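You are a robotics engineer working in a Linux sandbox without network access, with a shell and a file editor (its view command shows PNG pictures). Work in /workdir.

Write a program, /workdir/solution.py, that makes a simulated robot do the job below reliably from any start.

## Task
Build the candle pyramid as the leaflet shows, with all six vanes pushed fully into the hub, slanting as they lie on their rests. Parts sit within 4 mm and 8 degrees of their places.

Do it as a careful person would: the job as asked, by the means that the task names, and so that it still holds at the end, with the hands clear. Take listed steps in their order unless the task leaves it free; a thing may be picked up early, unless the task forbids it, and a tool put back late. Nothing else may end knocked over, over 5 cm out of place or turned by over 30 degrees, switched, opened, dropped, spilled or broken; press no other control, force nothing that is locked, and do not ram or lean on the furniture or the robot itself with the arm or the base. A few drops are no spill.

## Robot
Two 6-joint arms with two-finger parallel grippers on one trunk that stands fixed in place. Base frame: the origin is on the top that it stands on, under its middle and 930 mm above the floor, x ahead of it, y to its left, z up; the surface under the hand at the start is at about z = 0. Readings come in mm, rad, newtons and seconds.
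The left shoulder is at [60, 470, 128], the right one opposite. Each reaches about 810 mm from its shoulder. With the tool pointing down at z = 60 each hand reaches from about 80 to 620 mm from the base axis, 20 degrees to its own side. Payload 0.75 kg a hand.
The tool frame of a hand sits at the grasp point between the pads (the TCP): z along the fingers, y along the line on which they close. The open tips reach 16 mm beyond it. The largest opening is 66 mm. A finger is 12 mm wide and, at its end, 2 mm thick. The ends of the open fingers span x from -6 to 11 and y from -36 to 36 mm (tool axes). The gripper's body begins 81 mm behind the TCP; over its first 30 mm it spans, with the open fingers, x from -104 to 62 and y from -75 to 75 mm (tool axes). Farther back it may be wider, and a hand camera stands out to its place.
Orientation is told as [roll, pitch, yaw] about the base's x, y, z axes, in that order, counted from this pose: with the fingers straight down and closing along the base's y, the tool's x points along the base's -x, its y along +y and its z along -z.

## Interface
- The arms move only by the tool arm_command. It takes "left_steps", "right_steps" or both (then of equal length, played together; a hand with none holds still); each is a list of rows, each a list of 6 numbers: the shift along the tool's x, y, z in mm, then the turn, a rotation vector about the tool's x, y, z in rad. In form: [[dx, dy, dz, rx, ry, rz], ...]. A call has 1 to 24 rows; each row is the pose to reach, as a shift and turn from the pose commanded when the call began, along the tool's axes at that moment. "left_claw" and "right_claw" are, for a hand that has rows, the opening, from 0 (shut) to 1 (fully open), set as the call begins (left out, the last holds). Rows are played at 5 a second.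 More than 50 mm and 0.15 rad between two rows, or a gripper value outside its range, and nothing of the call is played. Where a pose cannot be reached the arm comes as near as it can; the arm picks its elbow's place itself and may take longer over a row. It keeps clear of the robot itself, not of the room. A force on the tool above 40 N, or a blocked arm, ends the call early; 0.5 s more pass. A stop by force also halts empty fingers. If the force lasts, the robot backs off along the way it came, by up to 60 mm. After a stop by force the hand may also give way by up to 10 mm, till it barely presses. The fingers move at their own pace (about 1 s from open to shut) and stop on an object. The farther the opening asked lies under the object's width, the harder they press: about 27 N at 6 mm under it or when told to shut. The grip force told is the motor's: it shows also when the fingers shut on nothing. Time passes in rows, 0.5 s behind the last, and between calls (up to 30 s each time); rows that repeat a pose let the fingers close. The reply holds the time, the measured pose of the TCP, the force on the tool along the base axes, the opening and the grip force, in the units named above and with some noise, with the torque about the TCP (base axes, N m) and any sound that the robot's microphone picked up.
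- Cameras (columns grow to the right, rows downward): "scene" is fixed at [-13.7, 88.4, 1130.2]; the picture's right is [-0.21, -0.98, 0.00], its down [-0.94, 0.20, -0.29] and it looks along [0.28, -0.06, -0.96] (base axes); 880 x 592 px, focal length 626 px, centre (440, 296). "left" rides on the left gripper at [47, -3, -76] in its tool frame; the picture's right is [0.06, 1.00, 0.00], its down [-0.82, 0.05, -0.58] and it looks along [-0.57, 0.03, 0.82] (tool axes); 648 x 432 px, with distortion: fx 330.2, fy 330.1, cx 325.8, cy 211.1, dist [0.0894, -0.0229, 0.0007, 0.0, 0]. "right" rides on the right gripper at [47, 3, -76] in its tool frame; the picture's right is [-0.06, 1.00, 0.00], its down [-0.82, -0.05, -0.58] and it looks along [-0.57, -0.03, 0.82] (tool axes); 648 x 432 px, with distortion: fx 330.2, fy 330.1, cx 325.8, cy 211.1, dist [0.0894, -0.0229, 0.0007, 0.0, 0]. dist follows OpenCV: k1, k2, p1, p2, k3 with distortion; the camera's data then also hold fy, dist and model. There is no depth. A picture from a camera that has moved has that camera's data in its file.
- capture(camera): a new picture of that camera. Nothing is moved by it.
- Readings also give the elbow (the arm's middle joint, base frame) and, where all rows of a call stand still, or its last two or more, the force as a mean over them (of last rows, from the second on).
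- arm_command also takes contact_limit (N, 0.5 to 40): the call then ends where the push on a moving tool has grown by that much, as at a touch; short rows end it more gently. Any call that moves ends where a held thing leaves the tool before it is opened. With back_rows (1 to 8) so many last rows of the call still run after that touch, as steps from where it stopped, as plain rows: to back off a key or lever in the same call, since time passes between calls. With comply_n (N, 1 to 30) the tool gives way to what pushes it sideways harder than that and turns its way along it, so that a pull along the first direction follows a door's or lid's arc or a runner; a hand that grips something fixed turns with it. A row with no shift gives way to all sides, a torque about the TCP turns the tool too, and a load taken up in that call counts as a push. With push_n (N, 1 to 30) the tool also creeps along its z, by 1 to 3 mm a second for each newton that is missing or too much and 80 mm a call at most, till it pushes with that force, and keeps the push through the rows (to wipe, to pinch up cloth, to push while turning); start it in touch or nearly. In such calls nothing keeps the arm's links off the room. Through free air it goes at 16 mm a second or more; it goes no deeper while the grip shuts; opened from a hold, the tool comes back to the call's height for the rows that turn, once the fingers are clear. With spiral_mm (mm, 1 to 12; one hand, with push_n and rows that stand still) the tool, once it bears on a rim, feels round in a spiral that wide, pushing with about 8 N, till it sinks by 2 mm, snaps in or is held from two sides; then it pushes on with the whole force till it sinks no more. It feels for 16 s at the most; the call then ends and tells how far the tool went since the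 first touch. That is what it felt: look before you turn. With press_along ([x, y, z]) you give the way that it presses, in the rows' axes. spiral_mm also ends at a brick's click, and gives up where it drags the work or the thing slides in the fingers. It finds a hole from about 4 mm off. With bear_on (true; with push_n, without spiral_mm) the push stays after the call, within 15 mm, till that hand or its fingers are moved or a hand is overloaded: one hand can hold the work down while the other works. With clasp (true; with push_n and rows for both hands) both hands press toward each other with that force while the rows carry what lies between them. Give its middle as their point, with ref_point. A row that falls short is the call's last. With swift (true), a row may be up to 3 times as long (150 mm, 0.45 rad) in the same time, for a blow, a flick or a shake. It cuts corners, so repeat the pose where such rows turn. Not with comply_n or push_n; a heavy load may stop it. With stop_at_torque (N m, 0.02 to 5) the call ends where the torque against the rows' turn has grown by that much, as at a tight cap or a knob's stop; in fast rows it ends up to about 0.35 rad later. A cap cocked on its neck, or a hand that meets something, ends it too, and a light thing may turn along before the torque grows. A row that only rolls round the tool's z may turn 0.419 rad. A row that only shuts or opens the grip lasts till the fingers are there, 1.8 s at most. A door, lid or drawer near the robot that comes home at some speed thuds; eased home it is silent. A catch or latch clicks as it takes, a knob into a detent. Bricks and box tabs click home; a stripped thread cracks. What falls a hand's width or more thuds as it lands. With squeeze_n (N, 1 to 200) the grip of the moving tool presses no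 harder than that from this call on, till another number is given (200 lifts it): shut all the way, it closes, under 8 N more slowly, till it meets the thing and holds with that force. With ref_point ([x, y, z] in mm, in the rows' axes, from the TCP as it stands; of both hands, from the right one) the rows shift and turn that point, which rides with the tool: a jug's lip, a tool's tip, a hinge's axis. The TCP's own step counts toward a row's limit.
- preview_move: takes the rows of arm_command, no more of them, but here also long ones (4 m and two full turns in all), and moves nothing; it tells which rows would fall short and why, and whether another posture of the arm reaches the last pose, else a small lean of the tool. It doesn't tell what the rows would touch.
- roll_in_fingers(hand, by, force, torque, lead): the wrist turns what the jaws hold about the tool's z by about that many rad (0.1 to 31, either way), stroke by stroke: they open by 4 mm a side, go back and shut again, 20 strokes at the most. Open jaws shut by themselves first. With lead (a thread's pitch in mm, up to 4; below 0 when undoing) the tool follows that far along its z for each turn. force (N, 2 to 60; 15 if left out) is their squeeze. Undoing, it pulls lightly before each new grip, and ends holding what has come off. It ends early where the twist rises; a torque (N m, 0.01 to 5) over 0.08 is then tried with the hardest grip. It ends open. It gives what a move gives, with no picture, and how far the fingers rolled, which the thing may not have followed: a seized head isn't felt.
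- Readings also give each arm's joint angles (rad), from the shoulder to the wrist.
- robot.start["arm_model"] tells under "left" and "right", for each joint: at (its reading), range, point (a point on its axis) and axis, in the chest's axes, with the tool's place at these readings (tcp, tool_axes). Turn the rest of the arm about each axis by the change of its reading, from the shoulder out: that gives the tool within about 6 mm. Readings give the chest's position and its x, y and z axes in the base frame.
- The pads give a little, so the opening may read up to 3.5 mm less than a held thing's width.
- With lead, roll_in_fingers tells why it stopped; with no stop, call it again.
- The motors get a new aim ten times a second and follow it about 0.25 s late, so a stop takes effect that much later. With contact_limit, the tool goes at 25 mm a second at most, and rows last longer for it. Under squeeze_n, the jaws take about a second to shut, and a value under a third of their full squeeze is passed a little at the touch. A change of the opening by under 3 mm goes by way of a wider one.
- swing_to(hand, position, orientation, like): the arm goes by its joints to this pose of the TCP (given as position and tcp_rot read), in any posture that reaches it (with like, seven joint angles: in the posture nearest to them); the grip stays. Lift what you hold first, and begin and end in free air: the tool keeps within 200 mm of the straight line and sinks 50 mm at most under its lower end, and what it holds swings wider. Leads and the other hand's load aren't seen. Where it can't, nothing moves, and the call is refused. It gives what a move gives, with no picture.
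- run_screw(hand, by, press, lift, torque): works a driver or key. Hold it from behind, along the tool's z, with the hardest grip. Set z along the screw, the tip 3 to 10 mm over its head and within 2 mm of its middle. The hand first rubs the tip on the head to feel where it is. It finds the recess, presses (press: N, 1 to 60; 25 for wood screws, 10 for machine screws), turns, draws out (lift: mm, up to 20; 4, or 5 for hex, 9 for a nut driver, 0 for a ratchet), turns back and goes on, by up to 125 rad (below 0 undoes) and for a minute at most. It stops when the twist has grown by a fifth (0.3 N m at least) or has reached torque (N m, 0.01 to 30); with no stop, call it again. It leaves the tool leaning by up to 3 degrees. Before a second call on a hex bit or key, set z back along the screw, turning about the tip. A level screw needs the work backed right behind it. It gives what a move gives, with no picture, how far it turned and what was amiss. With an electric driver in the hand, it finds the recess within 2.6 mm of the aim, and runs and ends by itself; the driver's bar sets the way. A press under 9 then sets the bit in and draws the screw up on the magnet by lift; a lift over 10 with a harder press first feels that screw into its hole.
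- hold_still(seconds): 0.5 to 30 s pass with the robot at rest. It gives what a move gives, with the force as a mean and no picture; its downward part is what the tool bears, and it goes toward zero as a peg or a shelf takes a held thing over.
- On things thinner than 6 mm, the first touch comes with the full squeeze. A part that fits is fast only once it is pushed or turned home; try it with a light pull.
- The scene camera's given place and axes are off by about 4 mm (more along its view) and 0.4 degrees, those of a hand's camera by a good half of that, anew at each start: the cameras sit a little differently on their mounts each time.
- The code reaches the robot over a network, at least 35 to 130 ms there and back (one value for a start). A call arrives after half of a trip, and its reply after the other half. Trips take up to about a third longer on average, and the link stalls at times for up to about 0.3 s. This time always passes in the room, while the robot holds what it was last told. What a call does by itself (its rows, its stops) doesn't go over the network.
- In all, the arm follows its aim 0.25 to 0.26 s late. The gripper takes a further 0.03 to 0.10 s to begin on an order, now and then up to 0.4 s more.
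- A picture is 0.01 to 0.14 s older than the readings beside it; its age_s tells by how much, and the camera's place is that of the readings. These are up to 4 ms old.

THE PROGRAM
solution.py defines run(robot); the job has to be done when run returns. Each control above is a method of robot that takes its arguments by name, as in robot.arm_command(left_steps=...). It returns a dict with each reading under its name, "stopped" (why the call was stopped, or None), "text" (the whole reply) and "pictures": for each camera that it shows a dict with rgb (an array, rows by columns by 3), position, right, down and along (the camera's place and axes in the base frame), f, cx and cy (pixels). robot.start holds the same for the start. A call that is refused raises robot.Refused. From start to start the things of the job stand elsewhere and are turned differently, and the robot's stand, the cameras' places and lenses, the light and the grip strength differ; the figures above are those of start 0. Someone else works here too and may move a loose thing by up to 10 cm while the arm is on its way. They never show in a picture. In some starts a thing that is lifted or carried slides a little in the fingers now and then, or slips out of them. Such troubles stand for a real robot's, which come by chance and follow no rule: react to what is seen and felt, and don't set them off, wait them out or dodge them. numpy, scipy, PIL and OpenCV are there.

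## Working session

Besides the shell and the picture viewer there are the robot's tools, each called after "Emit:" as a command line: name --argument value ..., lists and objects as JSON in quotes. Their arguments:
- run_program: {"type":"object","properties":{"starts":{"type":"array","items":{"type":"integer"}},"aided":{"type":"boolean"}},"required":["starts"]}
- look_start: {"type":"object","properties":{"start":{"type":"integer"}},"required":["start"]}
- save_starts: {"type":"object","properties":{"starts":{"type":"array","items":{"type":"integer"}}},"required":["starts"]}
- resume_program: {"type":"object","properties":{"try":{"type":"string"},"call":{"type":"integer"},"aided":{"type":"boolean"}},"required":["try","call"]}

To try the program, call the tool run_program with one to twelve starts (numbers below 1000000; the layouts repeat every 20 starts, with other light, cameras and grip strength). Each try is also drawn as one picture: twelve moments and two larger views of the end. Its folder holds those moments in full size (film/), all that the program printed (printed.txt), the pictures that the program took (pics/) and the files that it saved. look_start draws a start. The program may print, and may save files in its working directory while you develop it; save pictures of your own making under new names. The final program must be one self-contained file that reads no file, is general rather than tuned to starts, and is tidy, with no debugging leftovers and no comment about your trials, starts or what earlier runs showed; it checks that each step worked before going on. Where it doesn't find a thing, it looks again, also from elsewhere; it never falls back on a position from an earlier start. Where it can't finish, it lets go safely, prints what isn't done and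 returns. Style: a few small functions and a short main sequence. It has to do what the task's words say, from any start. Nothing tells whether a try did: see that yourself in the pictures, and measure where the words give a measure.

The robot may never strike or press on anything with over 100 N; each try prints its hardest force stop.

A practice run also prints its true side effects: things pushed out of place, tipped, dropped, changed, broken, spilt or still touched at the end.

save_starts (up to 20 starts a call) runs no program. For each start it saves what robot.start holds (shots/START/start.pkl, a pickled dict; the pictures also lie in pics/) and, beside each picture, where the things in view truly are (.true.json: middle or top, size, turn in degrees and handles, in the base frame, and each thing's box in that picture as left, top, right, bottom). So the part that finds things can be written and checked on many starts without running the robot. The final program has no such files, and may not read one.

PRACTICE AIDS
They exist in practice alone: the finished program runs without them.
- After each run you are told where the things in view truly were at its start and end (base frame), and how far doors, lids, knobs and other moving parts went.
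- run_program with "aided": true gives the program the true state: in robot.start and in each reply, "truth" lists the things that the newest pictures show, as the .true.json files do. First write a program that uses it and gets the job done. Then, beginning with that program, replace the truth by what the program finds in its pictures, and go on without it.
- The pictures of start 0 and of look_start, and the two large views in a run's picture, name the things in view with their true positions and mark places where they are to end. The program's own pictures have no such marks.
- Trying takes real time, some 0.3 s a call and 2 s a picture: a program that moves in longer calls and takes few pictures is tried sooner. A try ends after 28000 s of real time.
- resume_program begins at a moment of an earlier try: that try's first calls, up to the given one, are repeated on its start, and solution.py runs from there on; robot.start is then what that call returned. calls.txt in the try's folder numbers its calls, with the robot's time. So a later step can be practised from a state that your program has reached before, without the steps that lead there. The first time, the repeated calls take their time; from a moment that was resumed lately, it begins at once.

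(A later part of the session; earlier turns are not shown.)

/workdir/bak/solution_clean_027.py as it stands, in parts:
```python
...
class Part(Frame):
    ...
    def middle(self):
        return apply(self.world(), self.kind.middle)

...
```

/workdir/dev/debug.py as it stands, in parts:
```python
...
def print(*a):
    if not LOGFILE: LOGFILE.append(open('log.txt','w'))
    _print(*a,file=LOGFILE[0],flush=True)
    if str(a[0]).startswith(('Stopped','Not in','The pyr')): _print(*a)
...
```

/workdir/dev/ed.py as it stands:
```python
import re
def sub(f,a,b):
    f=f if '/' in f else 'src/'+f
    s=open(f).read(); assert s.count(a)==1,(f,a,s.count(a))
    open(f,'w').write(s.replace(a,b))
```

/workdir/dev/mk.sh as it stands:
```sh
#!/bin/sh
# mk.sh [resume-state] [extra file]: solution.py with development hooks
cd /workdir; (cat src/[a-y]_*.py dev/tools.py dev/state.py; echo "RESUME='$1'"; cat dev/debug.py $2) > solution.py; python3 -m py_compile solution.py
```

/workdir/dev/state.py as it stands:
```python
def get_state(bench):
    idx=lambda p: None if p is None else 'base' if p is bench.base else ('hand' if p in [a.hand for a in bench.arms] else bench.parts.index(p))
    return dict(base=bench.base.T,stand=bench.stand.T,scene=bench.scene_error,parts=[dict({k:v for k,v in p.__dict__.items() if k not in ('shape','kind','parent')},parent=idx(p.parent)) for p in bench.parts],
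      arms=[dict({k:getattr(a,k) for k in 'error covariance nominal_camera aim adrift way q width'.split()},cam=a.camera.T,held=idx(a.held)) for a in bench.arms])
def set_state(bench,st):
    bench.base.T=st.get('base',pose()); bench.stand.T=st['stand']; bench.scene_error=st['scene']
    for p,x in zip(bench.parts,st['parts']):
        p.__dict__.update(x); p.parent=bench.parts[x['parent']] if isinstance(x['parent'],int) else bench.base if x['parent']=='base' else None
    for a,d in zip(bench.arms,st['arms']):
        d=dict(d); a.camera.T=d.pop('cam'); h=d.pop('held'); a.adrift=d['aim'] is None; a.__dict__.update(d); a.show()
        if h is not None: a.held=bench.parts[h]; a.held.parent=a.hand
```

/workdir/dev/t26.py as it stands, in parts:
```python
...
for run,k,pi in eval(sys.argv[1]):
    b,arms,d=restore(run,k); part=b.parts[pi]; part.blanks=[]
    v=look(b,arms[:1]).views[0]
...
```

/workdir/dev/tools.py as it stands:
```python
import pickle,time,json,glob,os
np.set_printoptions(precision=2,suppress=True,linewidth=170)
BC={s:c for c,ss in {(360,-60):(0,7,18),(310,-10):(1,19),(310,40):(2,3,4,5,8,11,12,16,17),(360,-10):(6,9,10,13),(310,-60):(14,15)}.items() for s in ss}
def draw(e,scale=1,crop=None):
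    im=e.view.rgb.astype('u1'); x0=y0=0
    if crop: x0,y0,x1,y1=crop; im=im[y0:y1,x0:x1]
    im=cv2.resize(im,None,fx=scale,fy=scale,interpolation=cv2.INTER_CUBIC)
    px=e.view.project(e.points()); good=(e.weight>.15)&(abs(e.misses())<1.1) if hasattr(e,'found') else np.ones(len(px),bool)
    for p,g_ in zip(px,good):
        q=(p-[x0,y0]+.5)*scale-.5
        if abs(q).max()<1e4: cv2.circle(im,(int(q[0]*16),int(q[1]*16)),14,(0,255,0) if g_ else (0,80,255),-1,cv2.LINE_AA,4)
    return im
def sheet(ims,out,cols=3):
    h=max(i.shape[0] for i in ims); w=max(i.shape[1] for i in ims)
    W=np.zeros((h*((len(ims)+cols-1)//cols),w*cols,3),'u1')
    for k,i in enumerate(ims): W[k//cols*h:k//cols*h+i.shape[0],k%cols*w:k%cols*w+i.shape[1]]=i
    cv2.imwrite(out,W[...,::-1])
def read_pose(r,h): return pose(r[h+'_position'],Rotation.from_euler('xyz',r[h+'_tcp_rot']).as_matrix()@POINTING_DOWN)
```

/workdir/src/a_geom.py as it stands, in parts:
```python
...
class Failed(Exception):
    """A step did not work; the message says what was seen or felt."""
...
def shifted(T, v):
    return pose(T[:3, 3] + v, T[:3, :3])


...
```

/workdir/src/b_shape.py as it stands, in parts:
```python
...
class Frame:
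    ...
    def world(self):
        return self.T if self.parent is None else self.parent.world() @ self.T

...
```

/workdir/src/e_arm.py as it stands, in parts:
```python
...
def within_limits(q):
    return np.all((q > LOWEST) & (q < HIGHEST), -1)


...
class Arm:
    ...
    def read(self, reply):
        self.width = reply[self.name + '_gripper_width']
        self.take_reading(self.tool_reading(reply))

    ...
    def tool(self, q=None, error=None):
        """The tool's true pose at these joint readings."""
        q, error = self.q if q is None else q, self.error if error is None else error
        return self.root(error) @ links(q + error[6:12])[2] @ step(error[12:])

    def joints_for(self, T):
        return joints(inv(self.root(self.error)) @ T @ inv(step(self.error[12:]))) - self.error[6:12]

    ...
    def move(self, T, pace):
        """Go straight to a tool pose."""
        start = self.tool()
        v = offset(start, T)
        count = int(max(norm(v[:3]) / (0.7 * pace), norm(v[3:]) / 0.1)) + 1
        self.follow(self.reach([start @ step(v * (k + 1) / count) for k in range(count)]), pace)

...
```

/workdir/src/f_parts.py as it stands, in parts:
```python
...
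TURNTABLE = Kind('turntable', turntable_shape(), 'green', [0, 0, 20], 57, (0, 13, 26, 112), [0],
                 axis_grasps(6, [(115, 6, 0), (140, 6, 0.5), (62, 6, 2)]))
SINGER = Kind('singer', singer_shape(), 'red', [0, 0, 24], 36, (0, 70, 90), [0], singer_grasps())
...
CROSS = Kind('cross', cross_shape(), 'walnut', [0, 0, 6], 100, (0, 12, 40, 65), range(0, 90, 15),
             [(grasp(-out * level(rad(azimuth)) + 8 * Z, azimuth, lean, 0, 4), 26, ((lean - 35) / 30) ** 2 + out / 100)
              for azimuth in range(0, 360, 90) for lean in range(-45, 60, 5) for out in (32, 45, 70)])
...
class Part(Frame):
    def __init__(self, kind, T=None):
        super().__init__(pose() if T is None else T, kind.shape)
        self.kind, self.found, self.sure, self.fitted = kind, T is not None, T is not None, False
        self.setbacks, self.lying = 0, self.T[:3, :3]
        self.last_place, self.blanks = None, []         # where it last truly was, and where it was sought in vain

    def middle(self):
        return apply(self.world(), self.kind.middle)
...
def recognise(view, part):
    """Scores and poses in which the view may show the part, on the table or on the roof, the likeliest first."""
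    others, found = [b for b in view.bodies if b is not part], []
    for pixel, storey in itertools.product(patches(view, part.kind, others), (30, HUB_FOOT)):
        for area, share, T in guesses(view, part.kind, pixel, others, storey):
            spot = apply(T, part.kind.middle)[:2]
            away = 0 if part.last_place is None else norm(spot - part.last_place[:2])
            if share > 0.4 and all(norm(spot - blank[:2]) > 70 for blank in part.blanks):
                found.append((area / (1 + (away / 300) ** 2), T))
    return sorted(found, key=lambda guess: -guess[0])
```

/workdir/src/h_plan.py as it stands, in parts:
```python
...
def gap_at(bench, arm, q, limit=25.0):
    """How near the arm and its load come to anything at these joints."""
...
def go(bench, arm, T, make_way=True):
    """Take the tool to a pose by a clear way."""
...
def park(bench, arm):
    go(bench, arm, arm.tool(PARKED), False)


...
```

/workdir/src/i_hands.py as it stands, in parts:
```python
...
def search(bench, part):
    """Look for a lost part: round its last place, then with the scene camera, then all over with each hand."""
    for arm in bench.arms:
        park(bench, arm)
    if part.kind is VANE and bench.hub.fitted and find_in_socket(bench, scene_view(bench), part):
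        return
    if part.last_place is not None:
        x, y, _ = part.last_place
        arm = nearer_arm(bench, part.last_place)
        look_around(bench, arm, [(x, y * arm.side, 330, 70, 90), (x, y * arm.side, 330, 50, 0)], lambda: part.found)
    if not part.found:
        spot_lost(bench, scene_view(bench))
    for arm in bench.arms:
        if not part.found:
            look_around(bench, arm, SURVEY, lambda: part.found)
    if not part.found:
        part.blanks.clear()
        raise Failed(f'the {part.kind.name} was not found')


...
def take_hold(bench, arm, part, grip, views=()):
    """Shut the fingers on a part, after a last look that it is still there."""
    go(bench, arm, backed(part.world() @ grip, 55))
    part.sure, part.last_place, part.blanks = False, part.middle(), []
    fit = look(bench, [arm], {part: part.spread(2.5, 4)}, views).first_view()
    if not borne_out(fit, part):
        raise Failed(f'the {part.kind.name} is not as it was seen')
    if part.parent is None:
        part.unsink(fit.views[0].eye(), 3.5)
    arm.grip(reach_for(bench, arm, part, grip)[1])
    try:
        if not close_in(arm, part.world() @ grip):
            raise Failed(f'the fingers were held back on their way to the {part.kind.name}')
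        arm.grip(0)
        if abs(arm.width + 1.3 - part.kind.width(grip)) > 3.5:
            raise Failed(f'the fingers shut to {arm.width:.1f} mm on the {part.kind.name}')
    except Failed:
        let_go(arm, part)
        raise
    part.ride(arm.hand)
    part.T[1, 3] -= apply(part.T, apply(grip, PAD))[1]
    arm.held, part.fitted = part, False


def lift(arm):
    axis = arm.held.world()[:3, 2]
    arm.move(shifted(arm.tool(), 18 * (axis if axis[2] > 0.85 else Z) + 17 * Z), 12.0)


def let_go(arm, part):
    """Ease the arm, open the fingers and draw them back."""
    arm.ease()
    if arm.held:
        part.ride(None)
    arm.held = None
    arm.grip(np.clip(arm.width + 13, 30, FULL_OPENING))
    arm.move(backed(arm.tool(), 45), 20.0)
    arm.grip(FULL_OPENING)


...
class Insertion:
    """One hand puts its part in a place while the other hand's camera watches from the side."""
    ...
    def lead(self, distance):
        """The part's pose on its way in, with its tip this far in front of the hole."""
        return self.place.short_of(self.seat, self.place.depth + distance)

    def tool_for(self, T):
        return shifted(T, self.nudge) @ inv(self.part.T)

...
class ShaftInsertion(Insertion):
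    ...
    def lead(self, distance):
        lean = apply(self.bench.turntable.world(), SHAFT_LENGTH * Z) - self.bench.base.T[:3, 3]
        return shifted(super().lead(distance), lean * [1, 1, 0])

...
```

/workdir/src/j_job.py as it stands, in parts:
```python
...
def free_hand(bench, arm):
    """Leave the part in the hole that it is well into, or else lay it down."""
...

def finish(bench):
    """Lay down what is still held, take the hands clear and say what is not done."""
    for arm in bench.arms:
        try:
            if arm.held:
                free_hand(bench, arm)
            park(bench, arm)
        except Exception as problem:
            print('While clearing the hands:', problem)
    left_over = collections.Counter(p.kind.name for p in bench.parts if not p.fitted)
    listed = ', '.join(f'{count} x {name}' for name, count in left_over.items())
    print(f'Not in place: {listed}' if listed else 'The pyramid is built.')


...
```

View /tmp/a.png

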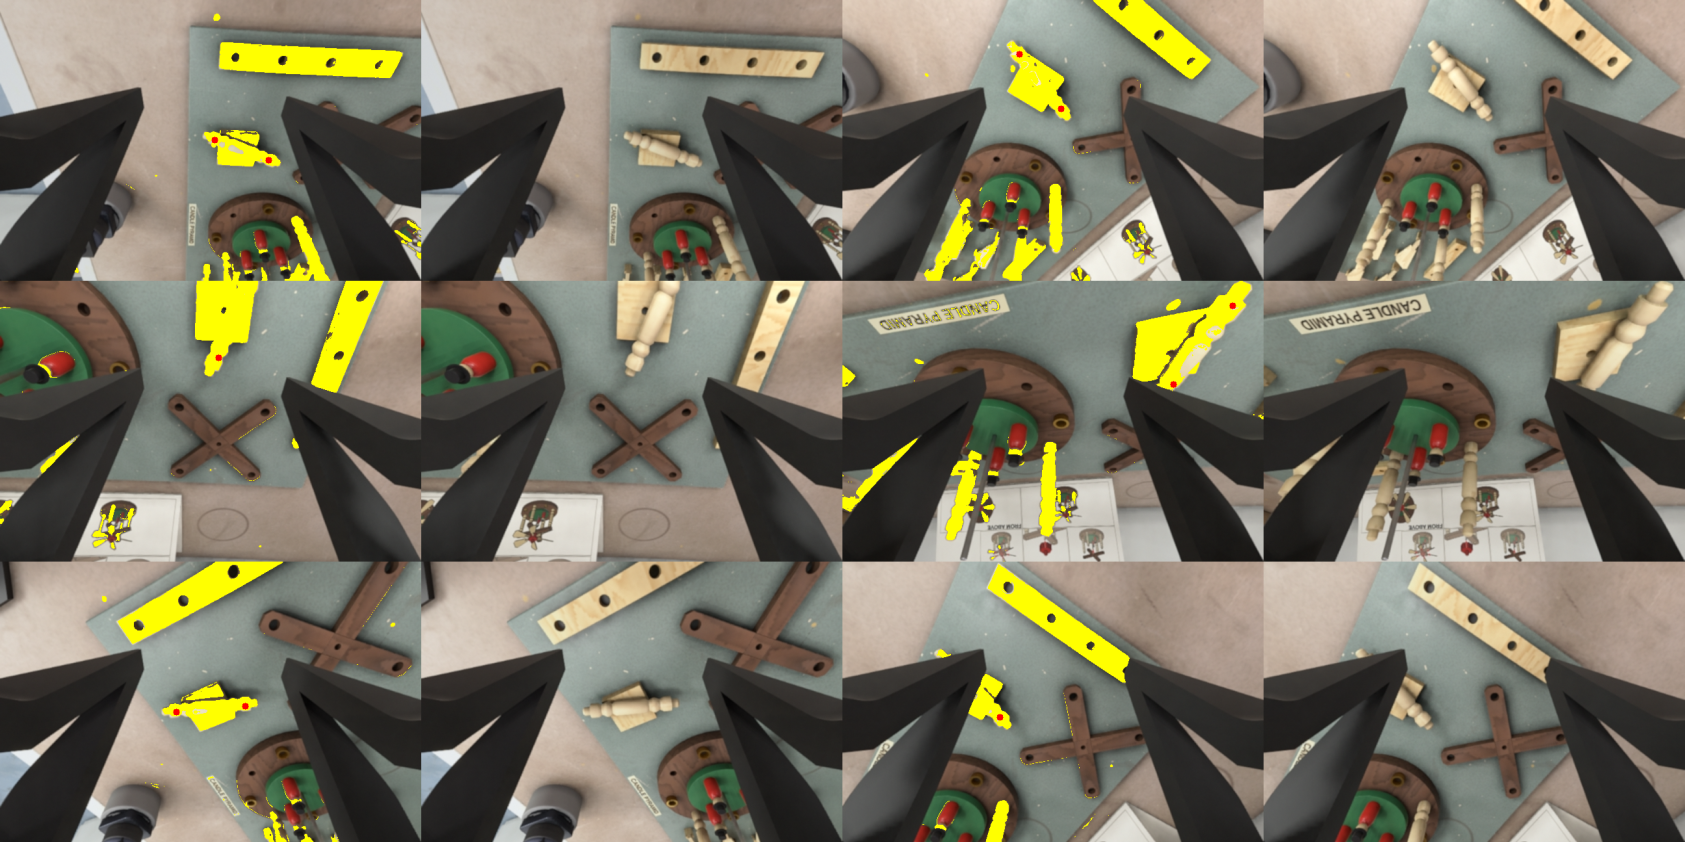

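```bash
cd /workdir; export OMP_NUM_THREADS=1; grep -B1 'identify cross' runs/030_start199/log.txt | grep -o 'look[0-9]*\|identify.*' | paste - - | cut -c1-100; python3 dev/t26.py "[('030_start199',k,9) for k in (80,81,143)]"; sed -n '/^class Arm/,$p' src/e_arm.py | sed -n '/def follow/,$p'
```

```text
look80	identify cross False [83.8 14.1 30.7] tilt12.0 yaw70.6 cpu2.1
look81	identify cross False [83.8 14.1 30.7] tilt12.0 yaw70.6 cpu2.3
look95	identify cross False [100.8 -20.3  69.9] tilt40.0 yaw106.1 cpu2.0
look96	identify cross False [100.8 -20.3  69.9] tilt40.0 yaw106.1 cpu3.5
look111	identify cross False [101.2 -19.5  69.9] tilt40.0 yaw106.1 cpu2.2
look112	identify cross False [101.2 -19.5  69.9] tilt40.0 yaw106.1 cpu3.1
look126	identify cross False [101.3 -19.8  69.9] tilt40.0 yaw106.1 cpu1.8
look127	identify cross False [101.3 -19.8  69.9] tilt40.0 yaw106.1 cpu1.9
look143	identify cross True [78.3 24.5 41.2] tilt18.4 yaw65.5 cpu2.0
   patch [285. 223.] area 75 share 0.31 [81. 33. 38.] 12
   patch [388. 179.] area 3 share 0.01 [ 78. -48. 119.] 65
   patch [417. 268.] area 19 share 0.16 [22. 36. 75.] 40
   patch [520. 130.] area 1 share 0.01 [-64. -53. 103.] 65
030_start199 80 4 []
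    False [85. 15. 37.] tilt12 0.12/28 fill 0.59
   patch [287. 219.] area 71 share 0.29 [81. 33. 38.] 12
   patch [391. 175.] area 2 share 0.01 [ 77. -54. 132.] 65
   patch [419. 265.] area 21 share 0.16 [28. 14. 95.] 40
   patch [524. 128.] area -1 share -0.01 [-57. -53. 103.] 65
030_start199 81 4 []
    False [85. 15. 37.] tilt12 0.12/26 fill 0.59
   patch [298. 239.] area 106 share 0.44 [79. 31. 39.] 12
   patch [339. 160.] area 35 share 0.10 [71. 11. 70.] 12
   patch [371. 235.] area 79 share 0.23 [70. 10. 78.] 12
030_start199 143 3 [(105, [79.0, 31.0, 39.0], 60, 12), (96, [85.0, 42.0, 18.0], 0, 0)]
    True [80. 26. 47.] tilt18 0.63/202 fill 0.91
    def follow(self, path, pace=45.0):
        """Go through these joint positions, by no more than `pace` mm a row."""
        if self.adrift:
            self.take_up()
        aims, last = [self.aim], self.q
        for q in path:
            sag, friction = sag_and_friction(q)
            self.way = np.clip(self.way + (q - last) / rad(0.15), -1, 1)
            aims += subdivide(aims[-1], q - sag + friction * self.way, pace)
            last = q
        self.send(aims[1:])

    def reach(self, poses):
        path = self.joints_for(np.array(poses))
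        if not within_limits(path).all():
            raise Failed(f'the {self.name} arm cannot reach')
        return path

    def move(self, T, pace):
        """Go straight to a tool pose."""
        start = self.tool()
        v = offset(start, T)
        count = int(max(norm(v[:3]) / (0.7 * pace), norm(v[3:]) / 0.1)) + 1
        self.follow(self.reach([start @ step(v * (k + 1) / count) for k in range(count)]), pace)

    def run_up(self, T, way):
        """Come to a pose along `way` with every joint moving, so that friction leaves much the same miss each time."""
        line = self.reach([shifted(T, -way * back) for back in (32, 24, 17, 11, 7, 4.5, 2.7, 1.2, 0)])
        span = line[-1] - line[0]
        extra = np.sign(span) * np.maximum(rad([0.5, 0.9, 0.7, 0.6, 0.6, 0.8]) - abs(span), 0)
        path = line - np.outer([1, 0.65, 0.3, 0, 0, 0, 0, 0, 0], extra)
        self.follow([line[2], path[0], *path])

    def ease(self):
        """Stop pressing and stay."""
        self.way = np.zeros(6)
        self.follow([self.q])

    def grip(self, width):
        self.command(np.zeros((1, 6)), **{self.name + '_claw': width / FULL_OPENING})


def subdivide(a, b, pace):
    """Joint positions from a to b that are each within a row's step of the last."""
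    for count in itertools.count(1):
        path = np.linspace(a, b, count + 1)
        tools = [links(q)[2] for q in path]
        steps = np.array([offset(A, B) for A, B in zip(tools, tools[1:])]).reshape(-1, 2, 3)
        if np.all(np.linalg.norm(steps, axis=2) < [pace, 0.14]):
            return list(path[1:])
```

View /tmp/a.png

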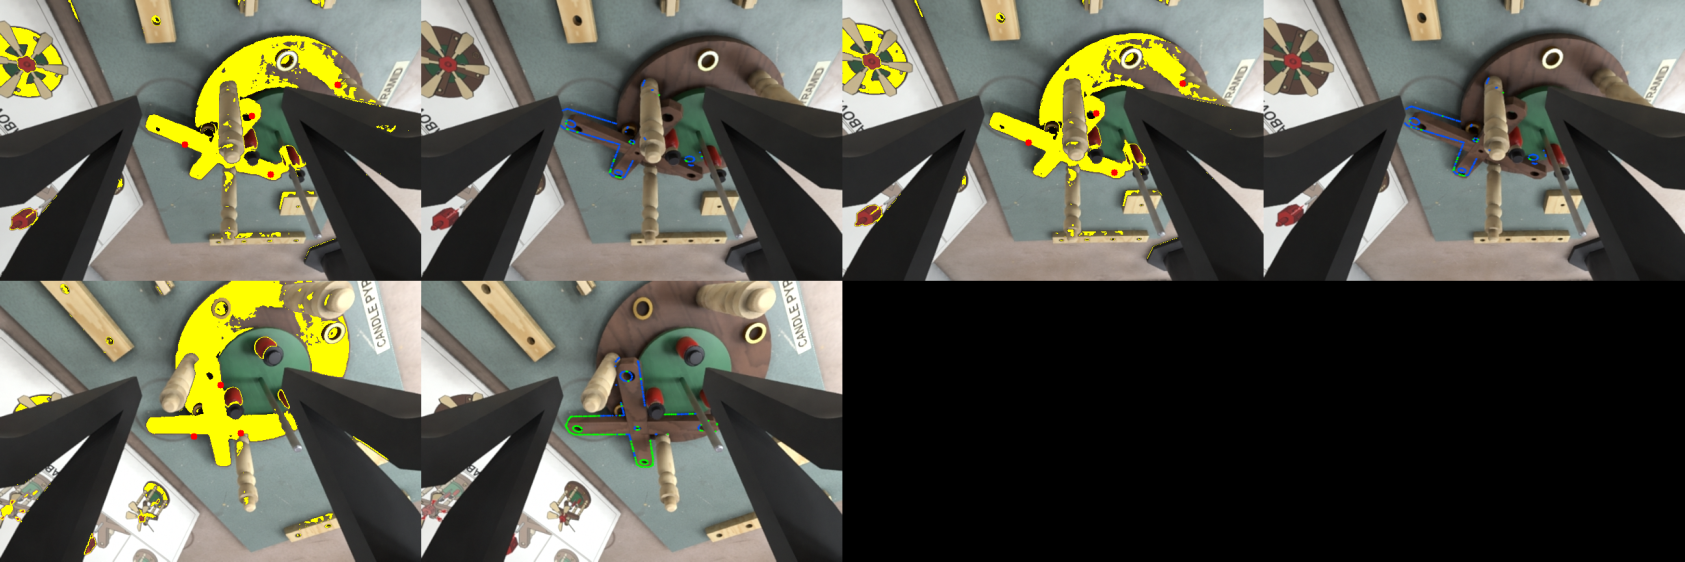

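```bash
cd /workdir; export OMP_NUM_THREADS=1; cp -r src bak/src_m_before; grep -n 'lift(' src/*.py dev/*.py | grep -v '^dev/t'; python3 - <<'E'
exec(open('dev/ed.py').read())
sub('f_parts.py','''        self.last_place, self.blanks = None, []         # where it last truly was, and where it was sought in vain
''','''        self.last_place, self.blanks = None, []         # where it last truly was, and where it was sought in vain
        self.faint = False                              # whether it may lie on something of its own colour
''')
sub('f_parts.py','''            if share > 0.4 and all(''','''            if share > (0.15 if part.faint else 0.4) and all(''')
sub('i_hands.py','''        part.blanks.clear()
''','''        part.blanks, part.faint = [], True
''')
sub('i_hands.py','''    arm.held, part.fitted = part, False
''','''    arm.held, part.fitted, part.faint = part, False, False
''')
sub('i_hands.py','''def lift(arm):
    axis = arm.held.world()[:3, 2]
    arm.move(shifted(arm.tool(), 18 * (axis if axis[2] > 0.85 else Z) + 17 * Z), 12.0)
''','''def lift(bench, arm):
    """Draw the held part out of its hole, and raise it till it is clear of what stands round it."""
    axis = arm.held.world()[:3, 2]
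    upright = axis[2] > 0.85 and arm.held.kind is not CROSS
    arm.move(shifted(arm.tool(), 18 * (axis if upright else Z) + 17 * Z), 12.0)
    for _ in range(5):
        if gap_at(bench, arm, arm.q) > 0:
            break
        arm.move(shifted(arm.tool(), 25 * Z), 12.0)


def set_down(bench, arm):
    """Lower the held part till it comes to bear on whatever is under it, and let go."""
    T, least = arm.tool(), min(gap_at(bench, arm, arm.q), 2) - 1.5
    for _ in range(150):
        q = arm.joints_for(shifted(T, -2 * Z))
        if not within_limits(q) or gap_at(bench, arm, q) < least:
            break
        T = shifted(T, -2 * Z)
    arm.move(T, 8.0)
    let_go(arm, arm.held)
''')
sub('i_hands.py','''        lift(arm)
        lay_down''','''        lift(bench, arm)
        lay_down''')
sub('j_job.py','''            lift(arm)
''','''            lift(bench, arm)
''')
sub('j_job.py','''        try:
            if arm.held:
                free_hand(bench, arm)
            park(bench, arm)
        except Exception as problem:
            print('While clearing the hands:', problem)
''','''        for act in (free_hand, set_down, park):
            try:
                if arm.held or act is park:
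                    act(bench, arm)
            except Exception as problem:
                print('While clearing the hands:', problem)
''')
E
sed -i 's/part.blanks=\[\]$/part.blanks=[]; part.faint=True/' dev/t26.py; python3 dev/t26.py "[('030_start194',k,5) for k in (81,83,86,87)]+[('030_start199',k,9) for k in (80,95)]" | grep -v patch; sed -n '/^def clearance/,/^def /p' src/b_shape.py; sed -n '/def command/,/def follow/p' src/e_arm.py
```

```text
src/i_hands.py:100:def lift(arm):
src/i_hands.py:149:        lift(arm)
src/j_job.py:92:            lift(arm)
030_start194 81 2 [(26, [-49.0, 202.0, 22.0], 160, 90), (26, [-49.0, 202.0, 22.0], -20, 90)]
    True [-55. 205.  25.] tilt87 0.56/47 fill 0.82
030_start194 83 2 [(43, [-58.0, 213.0, 36.0], -20, 75), (43, [-56.0, 209.0, 22.0], 160, 90)]
    True [-64. 214.  34.] tilt87 0.92/92 fill 0.90
030_start194 86 2 [(25, [-47.0, 207.0, 36.0], 150, 75), (23, [-79.0, 216.0, 36.0], -10, 75)]
    True [-80. 227.  43.] tilt67 0.41/45 fill 0.69
030_start194 87 1 [(31, [-53.0, 206.0, 36.0], 160, 75), (29, [-52.0, 211.0, 36.0], 150, 75)]
    True [-62. 207.  25.] tilt87 0.75/46 fill 0.92
030_start199 80 4 [(74, [81.0, 33.0, 38.0], 40, 12), (57, [75.0, 35.0, 37.0], 80, 12)]
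    True [78. 26. 47.] tilt18 0.84/289 fill 0.85
030_start199 95 3 [(63, [86.0, 36.0, 34.0], 20, 12), (58, [81.0, 26.0, 39.0], 60, 12)]
    True [79. 27. 47.] tilt18 0.92/211 fill 0.84
def clearance(these, those, limit=25.0):
    """The least gap between two groups of bodies, up to the limit."""
    placed = [[(b.shape, b.world()) for b in group] for group in (these, those)]
    balls = [np.array([[*apply(T, sum(s.bounds) / 2), norm(s.bounds[1] - s.bounds[0]) / 2] for s, T in group])
             for group in placed]
    apart = np.linalg.norm(balls[0][:, None, :3] - balls[1][:, :3], axis=2) - balls[0][:, 3:] - balls[1][:, 3]
    for i, j in zip(*np.nonzero(apart < limit)):
        (a, A), (b, B) = placed[0][i], placed[1][j]
        D = inv(B) @ A
        limit = a.gap(apply(inv(D), b.skin), b.gap(apply(D, a.skin), limit))
        if limit <= 0:
            break
    return limit


def pairs_near(rays, centres, radii):
    def command(self, rows, **options):
        try:
            reply = self.robot.arm_command(**{self.name + '_steps': np.asarray(rows, float).tolist()}, **options)
        except self.robot.Refused as refusal:
            self.adrift = True
            raise Failed(f'the {self.name} arm refused a move: {refusal}')
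        trouble = reply['stopped'] or ('short by' in reply['text'] and 'a pose was out of reach')
        self.read(self.robot.hold_still(seconds=1) if trouble else reply)
        self.adrift |= bool(trouble)
        if self.held and self.width < 1.2:
            part, self.held = self.held, None
            part.last_place = part.middle()
            part.lose()
            raise Failed(f'the {part.kind.name} left the fingers')
        if trouble:
            raise Failed(f'the {self.name} arm was stopped: {trouble}')

    def take_up(self):
        """Make the commanded pose known again; where that is refused, the readings stand in for it."""
        self.aim, self.way = self.q - sag_and_friction(self.q)[0], np.zeros(6)
        T = self.shoulder @ links(self.aim)[2]
        angles = Rotation.from_matrix(T[:3, :3] @ POINTING_DOWN).as_euler('xyz')
        with contextlib.suppress(self.robot.Refused):
            self.read(self.robot.swing_to(hand=self.name, position=T[:3, 3].tolist(), orientation=angles.tolist()))
            self.adrift = False

    def send(self, aims):
        for first in range(0, len(aims), 24):
            start, chunk = links(self.aim)[2], aims[first:first + 24]
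            self.aim = chunk[-1]
            self.command([offset(start, links(q)[2]) for q in chunk])

    def follow(self, path, pace=45.0):
```

View /tmp/a.png

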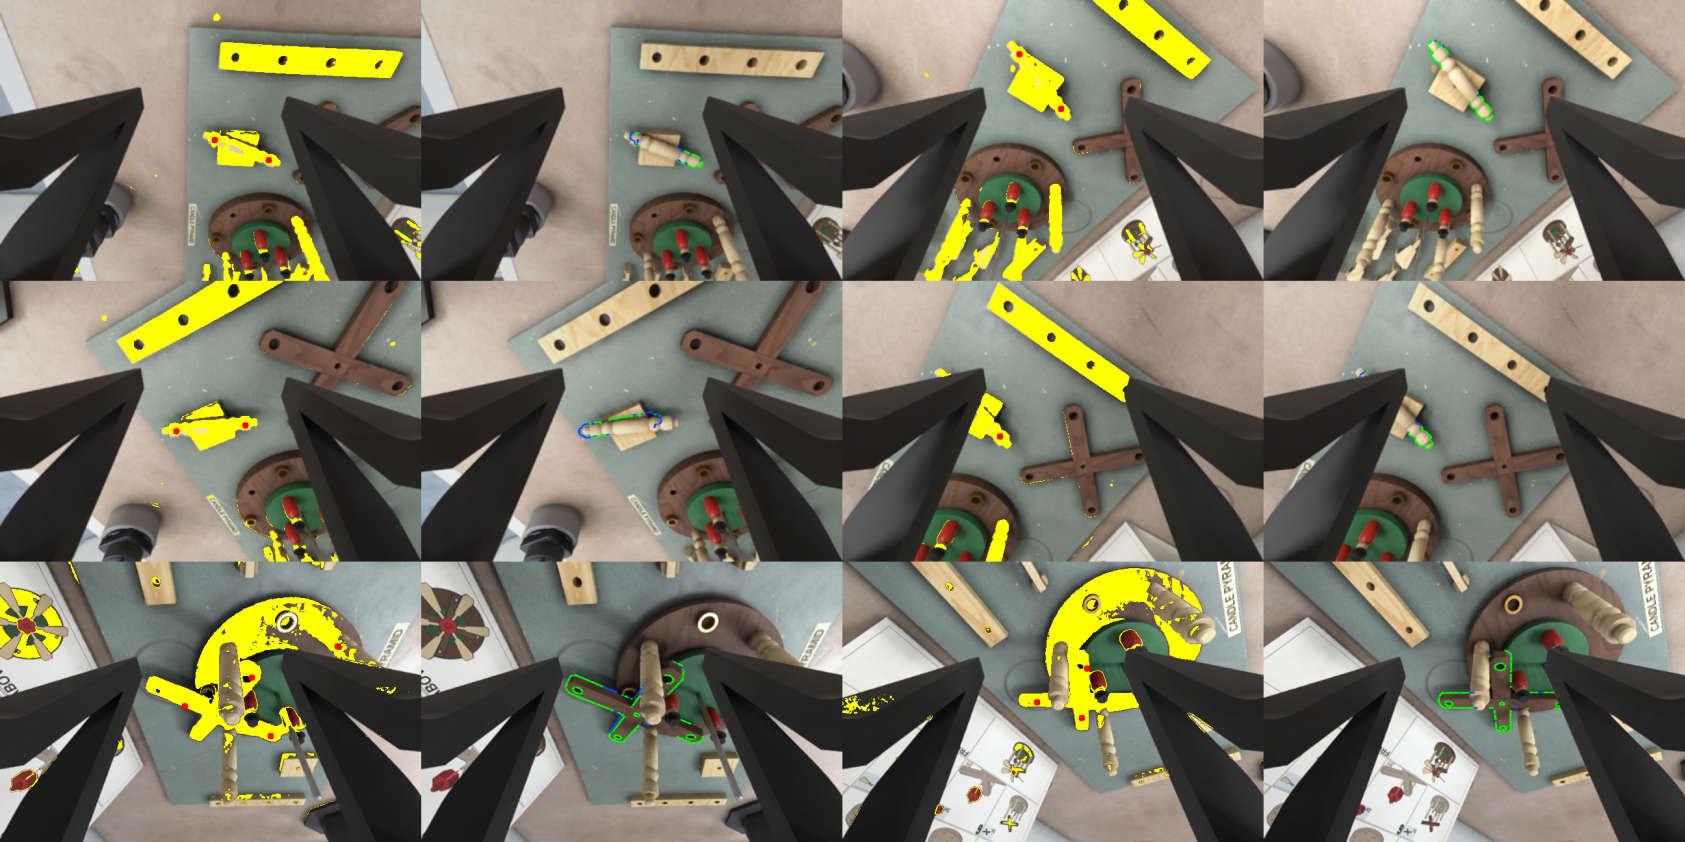

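```bash
cd /workdir; export OMP_NUM_THREADS=1; python3 - <<'E'
exec(open('dev/ed.py').read())
sub('i_hands.py','''    T, least = arm.tool(), min(gap_at(bench, arm, arm.q), 2) - 1.5
''','''    T = arm.tool()
''')
sub('i_hands.py','''gap_at(bench, arm, q) < least:''','''gap_at(bench, arm, q) <= 0:''')
sub('j_job.py','''        for act in (free_hand, set_down, park):
            try:
                if arm.held or act is park:
                    act(bench, arm)
            except Exception as problem:
                print('While clearing the hands:', problem)
''','''        try:
            clear_hand(bench, arm)
        except Exception as problem:
            print('While clearing the hands:', problem)
''')
sub('j_job.py','''def finish(bench):
    """Lay down what is still held, take the hands clear and say what is not done."""
''','''def clear_hand(bench, arm):
    """Lay down what the hand still holds, on the spot if it cannot be taken anywhere better, and park the hand."""
    if arm.held:
        with contextlib.suppress(Failed, ValueError):
            free_hand(bench, arm)
    if arm.held:
        set_down(bench, arm)
    park(bench, arm)


def finish(bench):
    """Take the hands clear and say what is not done."""
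''')
E
cat >> dev/debug.py <<'E'
_lift=lift
def lift(bench,arm):
    z=arm.tool()[2,3]; _lift(bench,arm); z=arm.tool()[2,3]-z
    if z>48: print('swing lifted %.0f'%z)
_sd=set_down
def set_down(bench,arm):
    z=arm.tool()[2,3]; print('swing set_down from',arm.held.middle().round()); p=arm.held; _sd(bench,arm); print('swing set_down at',p.middle().round())
E
ls runs/030_start199/S03*; dev/mk.sh 030_start199/S0346.pkl
```

```text
runs/030_start199/S0318.pkl
runs/030_start199/S0331.pkl
runs/030_start199/S0346.pkl
runs/030_start199/S0376.pkl
runs/030_start199/S0385.pkl
```

Emit:
resume_program --try "030_start199" --call 346

```text
start 199: the program ran to its end; ended at 1159 s after 392 calls; force stops 0; side effects: none; picture: runs/031_start199/film.png
truly, at the start (base frame, mm): green turntable middle [132.0, 205.0, 84.0], turned 42.0 degrees; carol singer middle [111.0, 48.0, 10.0], turned 94.0 degrees; carol singer middle [416.0, -306.0, 42.0], turned -13.0 degrees; carol singer middle [316.0, -418.0, 30.0], turned -140.0 degrees; turned pillar middle [280.0, 335.0, 81.0], turned -90.0 degrees; turned pillar middle [340.0, 335.0, 81.0], turned -90.0 degrees; turned pillar middle [400.0, 335.0, 81.0], turned -90.0 degrees; roof cross middle [422.0, 205.0, 18.0], turned -45.0 degrees; vane hub middle [452.0, -421.0, 20.0], turned -43.0 degrees; pyramid vane middle [209.0, -195.0, 30.0], turned -91.0 degrees; pyramid vane middle [209.0, -327.0, 30.0], turned -91.0 degrees; pyramid vane middle [279.0, -195.0, 30.0], turned -91.0 degrees; pyramid vane middle [279.0, -327.0, 30.0], turned -91.0 degrees; pyramid vane middle [349.0, -195.0, 30.0], turned -91.0 degrees; pyramid vane middle [349.0, -327.0, 30.0], turned -91.0 degrees; pyramid base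 middle [310.0, -10.0, 27.0], turned -90.0 degrees
truly, at the end (base frame, mm): green turntable middle [310.0, -10.0, 103.0], turned 118.0 degrees; carol singer middle [292.0, 23.0, 69.0], turned -116.0 degrees; carol singer middle [348.0, -11.0, 69.0], turned -49.0 degrees; carol singer middle [291.0, -43.0, 69.0], turned -154.0 degrees; turned pillar middle [371.0, -70.0, 87.0], turned -14.0 degrees; turned pillar middle [371.0, 50.0, 87.0], turned -73.0 degrees; turned pillar middle [250.0, -70.0, 87.0], turned 165.0 degrees; turned pillar middle [250.0, 50.0, 87.0], turned -180.0 degrees; roof cross middle [311.0, -10.0, 148.0], turned -45.0 degrees; vane hub middle [311.0, -11.0, 186.0], turned 109.0 degrees; pyramid vane middle [353.0, 37.0, 175.0], turned 48.0 degrees; pyramid vane middle [269.0, -58.0, 176.0], turned -131.0 degrees; pyramid vane middle [373.0, -23.0, 175.0], turned -11.0 degrees; pyramid vane middle [248.0, 2.0, 176.0], turned 168.0 degrees; pyramid vane middle [332.0, -71.0, 175.0], turned -71.0 degrees; pyramid vane middle [291.0, 50.0, 175.0], turned 108.0 degrees
The pyramid is built.
```

```bash
cd /workdir; W=300 dev/ev.sh 031_start199 | head -6; dev/mk.sh 030_start194/S0338.pkl
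```

```text
#### 031_start199

cro9 c346 t0: <the cross was not found>
cro9 c376 t669: laz-125/lean42/dn g25.4 <swing lifted 123> > 39.7 > 39.5 > 31.0 20.4 15.4 8.3 1.0 T0.3
hub1 c435 t754: raz-41/lean25/dn g14.9 > 15.8 > 11.0 3.2 0.5 T0.1
van10 c473 t805: raz90/lean20/dn g6.9 > 9.9 2.8 -0.2 T0.2
```

Emit:
resume_program --try "030_start194" --call 338

```text
start 194: the program ran to its end; ended at 1195 s after 431 calls; force stops 0; side effects: none; picture: runs/032_start194/film.png
truly, at the start (base frame, mm): green turntable middle [141.0, 178.0, 84.0], turned 95.0 degrees; carol singer middle [496.0, -239.0, 22.0], turned -90.0 degrees; carol singer middle [142.0, -201.0, 30.0], turned 10.0 degrees; carol singer middle [496.0, -292.0, 22.0], turned 90.0 degrees; turned pillar middle [220.0, 285.0, 81.0], turned -90.0 degrees; turned pillar middle [280.0, 285.0, 81.0], turned -90.0 degrees; turned pillar middle [340.0, 285.0, 81.0], turned -90.0 degrees; turned pillar middle [400.0, 285.0, 81.0], turned -90.0 degrees; roof cross middle [422.0, 155.0, 18.0], turned -45.0 degrees; vane hub middle [421.0, -468.0, 20.0], turned 41.0 degrees; pyramid vane middle [209.0, -245.0, 30.0], turned -91.0 degrees; pyramid vane middle [209.0, -377.0, 30.0], turned -91.0 degrees; pyramid vane middle [279.0, -245.0, 30.0], turned -91.0 degrees; pyramid vane middle [279.0, -377.0, 30.0], turned -91.0 degrees; pyramid vane middle [349.0, -245.0, 30.0], turned -91.0 degrees; pyramid vane middle [349.0, -377.0, 30.0], turned -91.0 degrees
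truly, at the end (base frame, mm): green turntable middle [311.0, -60.0, 103.0], turned 105.0 degrees; carol singer middle [284.0, -87.0, 69.0], turned -110.0 degrees; turned pillar middle [250.0, 0.0, 87.0], turned -165.0 degrees; turned pillar middle [371.0, -120.0, 87.0], turned 165.0 degrees; turned pillar middle [371.0, 0.0, 87.0], turned -75.0 degrees; turned pillar middle [250.0, -120.0, 87.0], turned 165.0 degrees; roof cross middle [311.0, -60.0, 148.0], turned -135.0 degrees; vane hub middle [311.0, -60.0, 186.0], turned -142.0 degrees; pyramid vane middle [362.0, -22.0, 175.0], turned 36.0 degrees; pyramid vane middle [260.0, -100.0, 175.0], turned -142.0 degrees; pyramid vane middle [370.0, -84.0, 175.0], turned -22.0 degrees; pyramid vane middle [252.0, -35.0, 175.0], turned 156.0 degrees; pyramid vane middle [321.0, -123.0, 175.0], turned -81.0 degrees; pyramid vane middle [303.0, 3.0, 175.0], turned 96.0 degrees; long cardboard box middle [340.0, -780.0, 100.0], turned -178.0 degrees
The pyramid is built.
```

```bash
cd /workdir; W=300 dev/ev.sh 032_start194 | head -7; cat > dev/x_abort.py <<'E'
def free_hand(bench,arm): raise Failed('test')
_en=Insertion.enter
MODE=[0]
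def _enter(self):
    if self.part.kind is (TURNTABLE if MODE[0]==0 else SINGER):
        if MODE[0]==2: go(self.bench,self.arm,shifted(self.tool_for(self.lead(60)),-70*X))
        raise RuntimeError('test abort %d'%MODE[0])
    return _en(self)
Insertion.enter=_enter
_run3=run
def run(robot):
    MODE[0]=int(abs(robot.start['pictures']['scene']['position'][0])*1000)%3
    _run3(robot)
E
dev/mk.sh '' dev/x_abort.py
```

```text
#### 032_start194

pil5 c338 t0: <the pillar was not found>
pil5 c369 t642: laz163/lean37/up <the pillar is not as it was seen>
pil5 c378 t670: laz-180/lean37/up g18.7 > 9.7 9.5 > 10.1 10.0 > 9.6 5.0 0.4 T0.5 T0.3 T0.2 T0.4 T0.2
cro9 c432 t754: laz45/lean25/dn g24.8 > 39.3 > 36.4 30.0 24.5 18.1 12.3 6.0 0.4 T0.2
hub1 c480 t810: raz-63/lean14/dn g14.2 > 15.8 > 9.7 1.5 0.2 T-0.1
```

Emit:
run_program --starts '[160,161,162,166]'

```text
start 160: the program ran to its end; ended at 135 s after 85 calls; force stops 0; side effects: none; picture: runs/033_start160/film.png
truly, at the start (base frame, mm): green turntable middle [169.0, 142.0, 77.0], turned 110.0 degrees; carol singer middle [496.0, -117.0, 42.0], turned -167.0 degrees; carol singer middle [321.0, -465.0, 30.0], turned -101.0 degrees; carol singer middle [495.0, -404.0, 42.0], turned -89.0 degrees; turned pillar middle [270.0, 285.0, 81.0], turned -90.0 degrees; turned pillar middle [330.0, 285.0, 81.0], turned -90.0 degrees; turned pillar middle [390.0, 285.0, 81.0], turned -90.0 degrees; turned pillar middle [450.0, 285.0, 81.0], turned -90.0 degrees; roof cross middle [472.0, 155.0, 18.0], turned -45.0 degrees; vane hub middle [476.0, -463.0, 20.0], turned -11.0 degrees; pyramid vane middle [259.0, -245.0, 30.0], turned -91.0 degrees; pyramid vane middle [259.0, -377.0, 30.0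], turned -91.0 degrees; pyramid vane middle [329.0, -245.0, 30.0], turned -91.0 degrees; pyramid vane middle [329.0, -377.0, 30.0], turned -91.0 degrees; pyramid vane middle [399.0, -245.0, 30.0], turned -91.0 degrees; pyramid vane middle [399.0, -377.0, 30.0], turned -91.0 degrees
truly, at the end (base frame, mm): green turntable middle [360.0, -60.0, 103.0], turned -135.0 degrees; carol singer middle [494.0, -118.0, 42.0], turned -166.0 degrees; carol singer middle [321.0, -465.0, 30.0], turned -101.0 degrees; carol singer middle [495.0, -404.0, 42.0], turned -89.0 degrees; turned pillar middle [270.0, 285.0, 81.0], turned -90.0 degrees; turned pillar middle [330.0, 285.0, 81.0], turned -90.0 degrees; turned pillar middle [390.0, 285.0, 81.0], turned -90.0 degrees; turned pillar middle [450.0, 285.0, 81.0], turned -90.0 degrees; roof cross middle [472.0, 155.0, 18.0], turned -45.0 degrees; vane hub middle [476.0, -463.0, 20.0], turned -11.0 degrees; pyramid vane middle [259.0, -245.0, 30.0], turned -91.0 degrees; pyramid vane middle [259.0, -377.0, 30.0], turned -91.0 degrees; pyramid vane middle [329.0, -245.0, 30.0], turned -91.0 degrees; pyramid vane middle [329.0, -377.0, 30.0], turned -91.0 degrees; pyramid vane middle [399.0, -245.0, 30.0], turned -91.0 degrees; pyramid vane middle [399.0, -377.0, 30.0], turned -91.0 degrees
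Stopped: test abort 1
Not in place: 1 x hub, 3 x singer, 4 x pillar, 1 x cross, 6 x vane

start 161: the program ran to its end; ended at 92 s after 52 calls; force stops 0; side effects: none; picture: runs/033_start161/film.png
truly, at the start (base frame, mm): green turntable middle [132.0, 232.0, 84.0], turned 13.0 degrees; carol singer middle [404.0, -155.0, 42.0], turned -1.0 degrees; carol singer middle [398.0, -212.0, 42.0], turned 38.0 degrees; carol singer middle [399.0, -354.0, 42.0], turned -170.0 degrees; turned pillar middle [220.0, 335.0, 81.0], turned -90.0 degrees; turned pillar middle [280.0, 335.0, 81.0], turned -90.0 degrees; turned pillar middle [340.0, 335.0, 81.0], turned -90.0 degrees; turned pillar middle [400.0, 335.0, 81.0], turned -90.0 degrees; roof cross middle [422.0, 205.0, 18.0], turned -45.0 degrees; vane hub middle [443.0, -413.0, 20.0], turned 38.0 degrees; pyramid vane middle [209.0, -195.0, 30.0], turned -91.0 degrees; pyramid vane middle [209.0, -327.0, 30.0], turned -91.0 degrees; pyramid vane middle [279.0, -195.0, 30.0], turned -91.0 degrees; pyramid vane middle [279.0, -327.0, 30.0], turned -91.0 degrees; pyramid vane middle [349.0, -195.0, 30.0], turned -91.0 degrees; pyramid vane middle [349.0, -327.0, 30.0], turned -91.0 degrees
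truly, at the end (base frame, mm): green turntable middle [151.0, 230.0, 79.0], turned 11.0 degrees; carol singer middle [404.0, -155.0, 42.0], turned -1.0 degrees; carol singer middle [398.0, -212.0, 42.0], turned 38.0 degrees; carol singer middle [399.0, -354.0, 42.0], turned -170.0 degrees; turned pillar middle [220.0, 335.0, 81.0], turned -90.0 degrees; turned pillar middle [280.0, 335.0, 81.0], turned -90.0 degrees; turned pillar middle [340.0, 335.0, 81.0], turned -90.0 degrees; turned pillar middle [400.0, 335.0, 81.0], turned -90.0 degrees; roof cross middle [422.0, 205.0, 18.0], turned -45.0 degrees; vane hub middle [443.0, -413.0, 20.0], turned 38.0 degrees; pyramid vane middle [209.0, -195.0, 30.0], turned -91.0 degrees; pyramid vane middle [209.0, -327.0, 30.0], turned -91.0 degrees; pyramid vane middle [279.0, -195.0, 30.0], turned -91.0 degrees; pyramid vane middle [279.0, -327.0, 30.0], turned -91.0 degrees; pyramid vane middle [349.0, -195.0, 30.0], turned -91.0 degrees; pyramid vane middle [349.0, -327.0, 30.0], turned -91.0 degrees
Stopped: test abort 0
Not in place: 1 x turntable, 1 x hub, 3 x singer, 4 x pillar, 1 x cross, 6 x vane

start 162: the program ran to its end; ended at 95 s after 52 calls; force stops 0; side effects: none; picture: runs/033_start162/film.png
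truly, at the start (base frame, mm): green turntable middle [119.0, 195.0, 79.0], turned 88.0 degrees; carol singer middle [163.0, -229.0, 42.0], turned 7.0 degrees; carol singer middle [407.0, -155.0, 42.0], turned 147.0 degrees; turned pillar middle [280.0, 385.0, 81.0], turned -90.0 degrees; turned pillar middle [340.0, 385.0, 81.0], turned -90.0 degrees; turned pillar middle [400.0, 385.0, 81.0], turned -90.0 degrees; roof cross middle [422.0, 255.0, 18.0], turned -45.0 degrees; vane hub middle [125.0, -308.0, 20.0], turned -45.0 degrees; pyramid vane middle [209.0, -145.0, 30.0], turned -91.0 degrees; pyramid vane middle [209.0, -277.0, 30.0], turned -91.0 degrees; pyramid vane middle [279.0, -145.0, 30.0], turned -91.0 degrees; pyramid vane middle [279.0, -277.0, 30.0], turned -91.0 degrees; pyramid vane middle [349.0, -145.0, 30.0], turned -91.0 degrees; pyramid vane middle [349.0, -277.0, 30.0], turned -91.0 degrees; pyramid base middle [310.0, 40.0, 27.0], turned -90.0 degrees; pyramid parts board middle [340.0, 40.0, 18.0], turned -90.0 degrees
truly, at the end (base frame, mm): green turntable middle [120.0, 198.0, 79.0], turned 88.0 degrees; carol singer middle [447.0, -384.0, 10.0], turned -170.0 degrees; carol singer middle [163.0, -229.0, 42.0], turned 7.0 degrees; carol singer middle [407.0, -155.0, 42.0], turned 147.0 degrees; turned pillar middle [220.0, 385.0, 81.0], turned -90.0 degrees; turned pillar middle [280.0, 385.0, 81.0], turned -90.0 degrees; turned pillar middle [340.0, 385.0, 81.0], turned -90.0 degrees; turned pillar middle [400.0, 385.0, 81.0], turned -90.0 degrees; roof cross middle [422.0, 255.0, 18.0], turned -45.0 degrees; vane hub middle [125.0, -308.0, 20.0], turned -45.0 degrees; pyramid vane middle [209.0, -145.0, 30.0], turned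 -91.0 degrees; pyramid vane middle [209.0, -277.0, 30.0], turned -91.0 degrees; pyramid vane middle [279.0, -145.0, 30.0], turned -91.0 degrees; pyramid vane middle [279.0, -277.0, 30.0], turned -91.0 degrees; pyramid vane middle [349.0, -145.0, 30.0], turned -91.0 degrees; pyramid vane middle [349.0, -277.0, 30.0], turned -91.0 degrees
Stopped: test abort 0
Not in place: 1 x turntable, 1 x hub, 3 x singer, 4 x pillar, 1 x cross, 6 x vane

start 166: the program ran to its end; ended at 139 s after 85 calls; force stops 0; side effects: none; picture: runs/033_start166/film.png
truly, at the start (base frame, mm): green turntable middle [146.0, 94.0, 77.0], turned 134.0 degrees; carol singer middle [501.0, 28.0, 42.0], turned 123.0 degrees; carol singer middle [457.0, -153.0, 42.0], turned 80.0 degrees; carol singer middle [229.0, -78.0, 42.0], turned -88.0 degrees; turned pillar middle [270.0, 335.0, 81.0], turned -90.0 degrees; turned pillar middle [330.0, 335.0, 81.0], turned -90.0 degrees; turned pillar middle [390.0, 335.0, 81.0], turned -90.0 degrees; turned pillar middle [450.0, 335.0, 81.0], turned -90.0 degrees; roof cross middle [472.0, 205.0, 18.0], turned -45.0 degrees; vane hub middle [468.0, -361.0, 32.0], turned 30.0 degrees; pyramid vane middle [259.0, -195.0, 30.0], turned -91.0 degrees; pyramid vane middle [259.0, -327.0, 30.0], turned -91.0 degrees; pyramid vane middle [329.0, -195.0, 30.0], turned -91.0 degrees; pyramid vane middle [329.0, -327.0, 30.0], turned -91.0 degrees; pyramid vane middle [399.0, -195.0, 30.0], turned -91.0 degrees; pyramid vane middle [399.0, -327.0, 30.0], turned -91.0 degrees
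truly, at the end (base frame, mm): green turntable middle [360.0, -10.0, 103.0], turned -135.0 degrees; carol singer middle [281.0, 28.0, 62.0], turned 78.0 degrees; carol singer middle [457.0, -153.0, 42.0], turned 80.0 degrees; carol singer middle [229.0, -78.0, 42.0], turned -88.0 degrees; turned pillar middle [270.0, 335.0, 81.0], turned -90.0 degrees; turned pillar middle [330.0, 335.0, 81.0], turned -90.0 degrees; turned pillar middle [390.0, 335.0, 81.0], turned -90.0 degrees; turned pillar middle [450.0, 335.0, 81.0], turned -90.0 degrees; roof cross middle [472.0, 205.0, 18.0], turned -45.0 degrees; vane hub middle [468.0, -361.0, 32.0], turned 30.0 degrees; pyramid vane middle [259.0, -195.0, 30.0], turned -91.0 degrees; pyramid vane middle [259.0, -327.0, 30.0], turned -91.0 degrees; pyramid vane middle [329.0, -195.0, 30.0], turned -91.0 degrees; pyramid vane middle [329.0, -327.0, 30.0], turned -91.0 degrees; pyramid vane middle [399.0, -195.0, 30.0], turned -91.0 degrees; pyramid vane middle [399.0, -327.0, 30.0], turned -91.0 degrees
Stopped: test abort 2
Not in place: 1 x hub, 3 x singer, 4 x pillar, 1 x cross, 6 x vane
```

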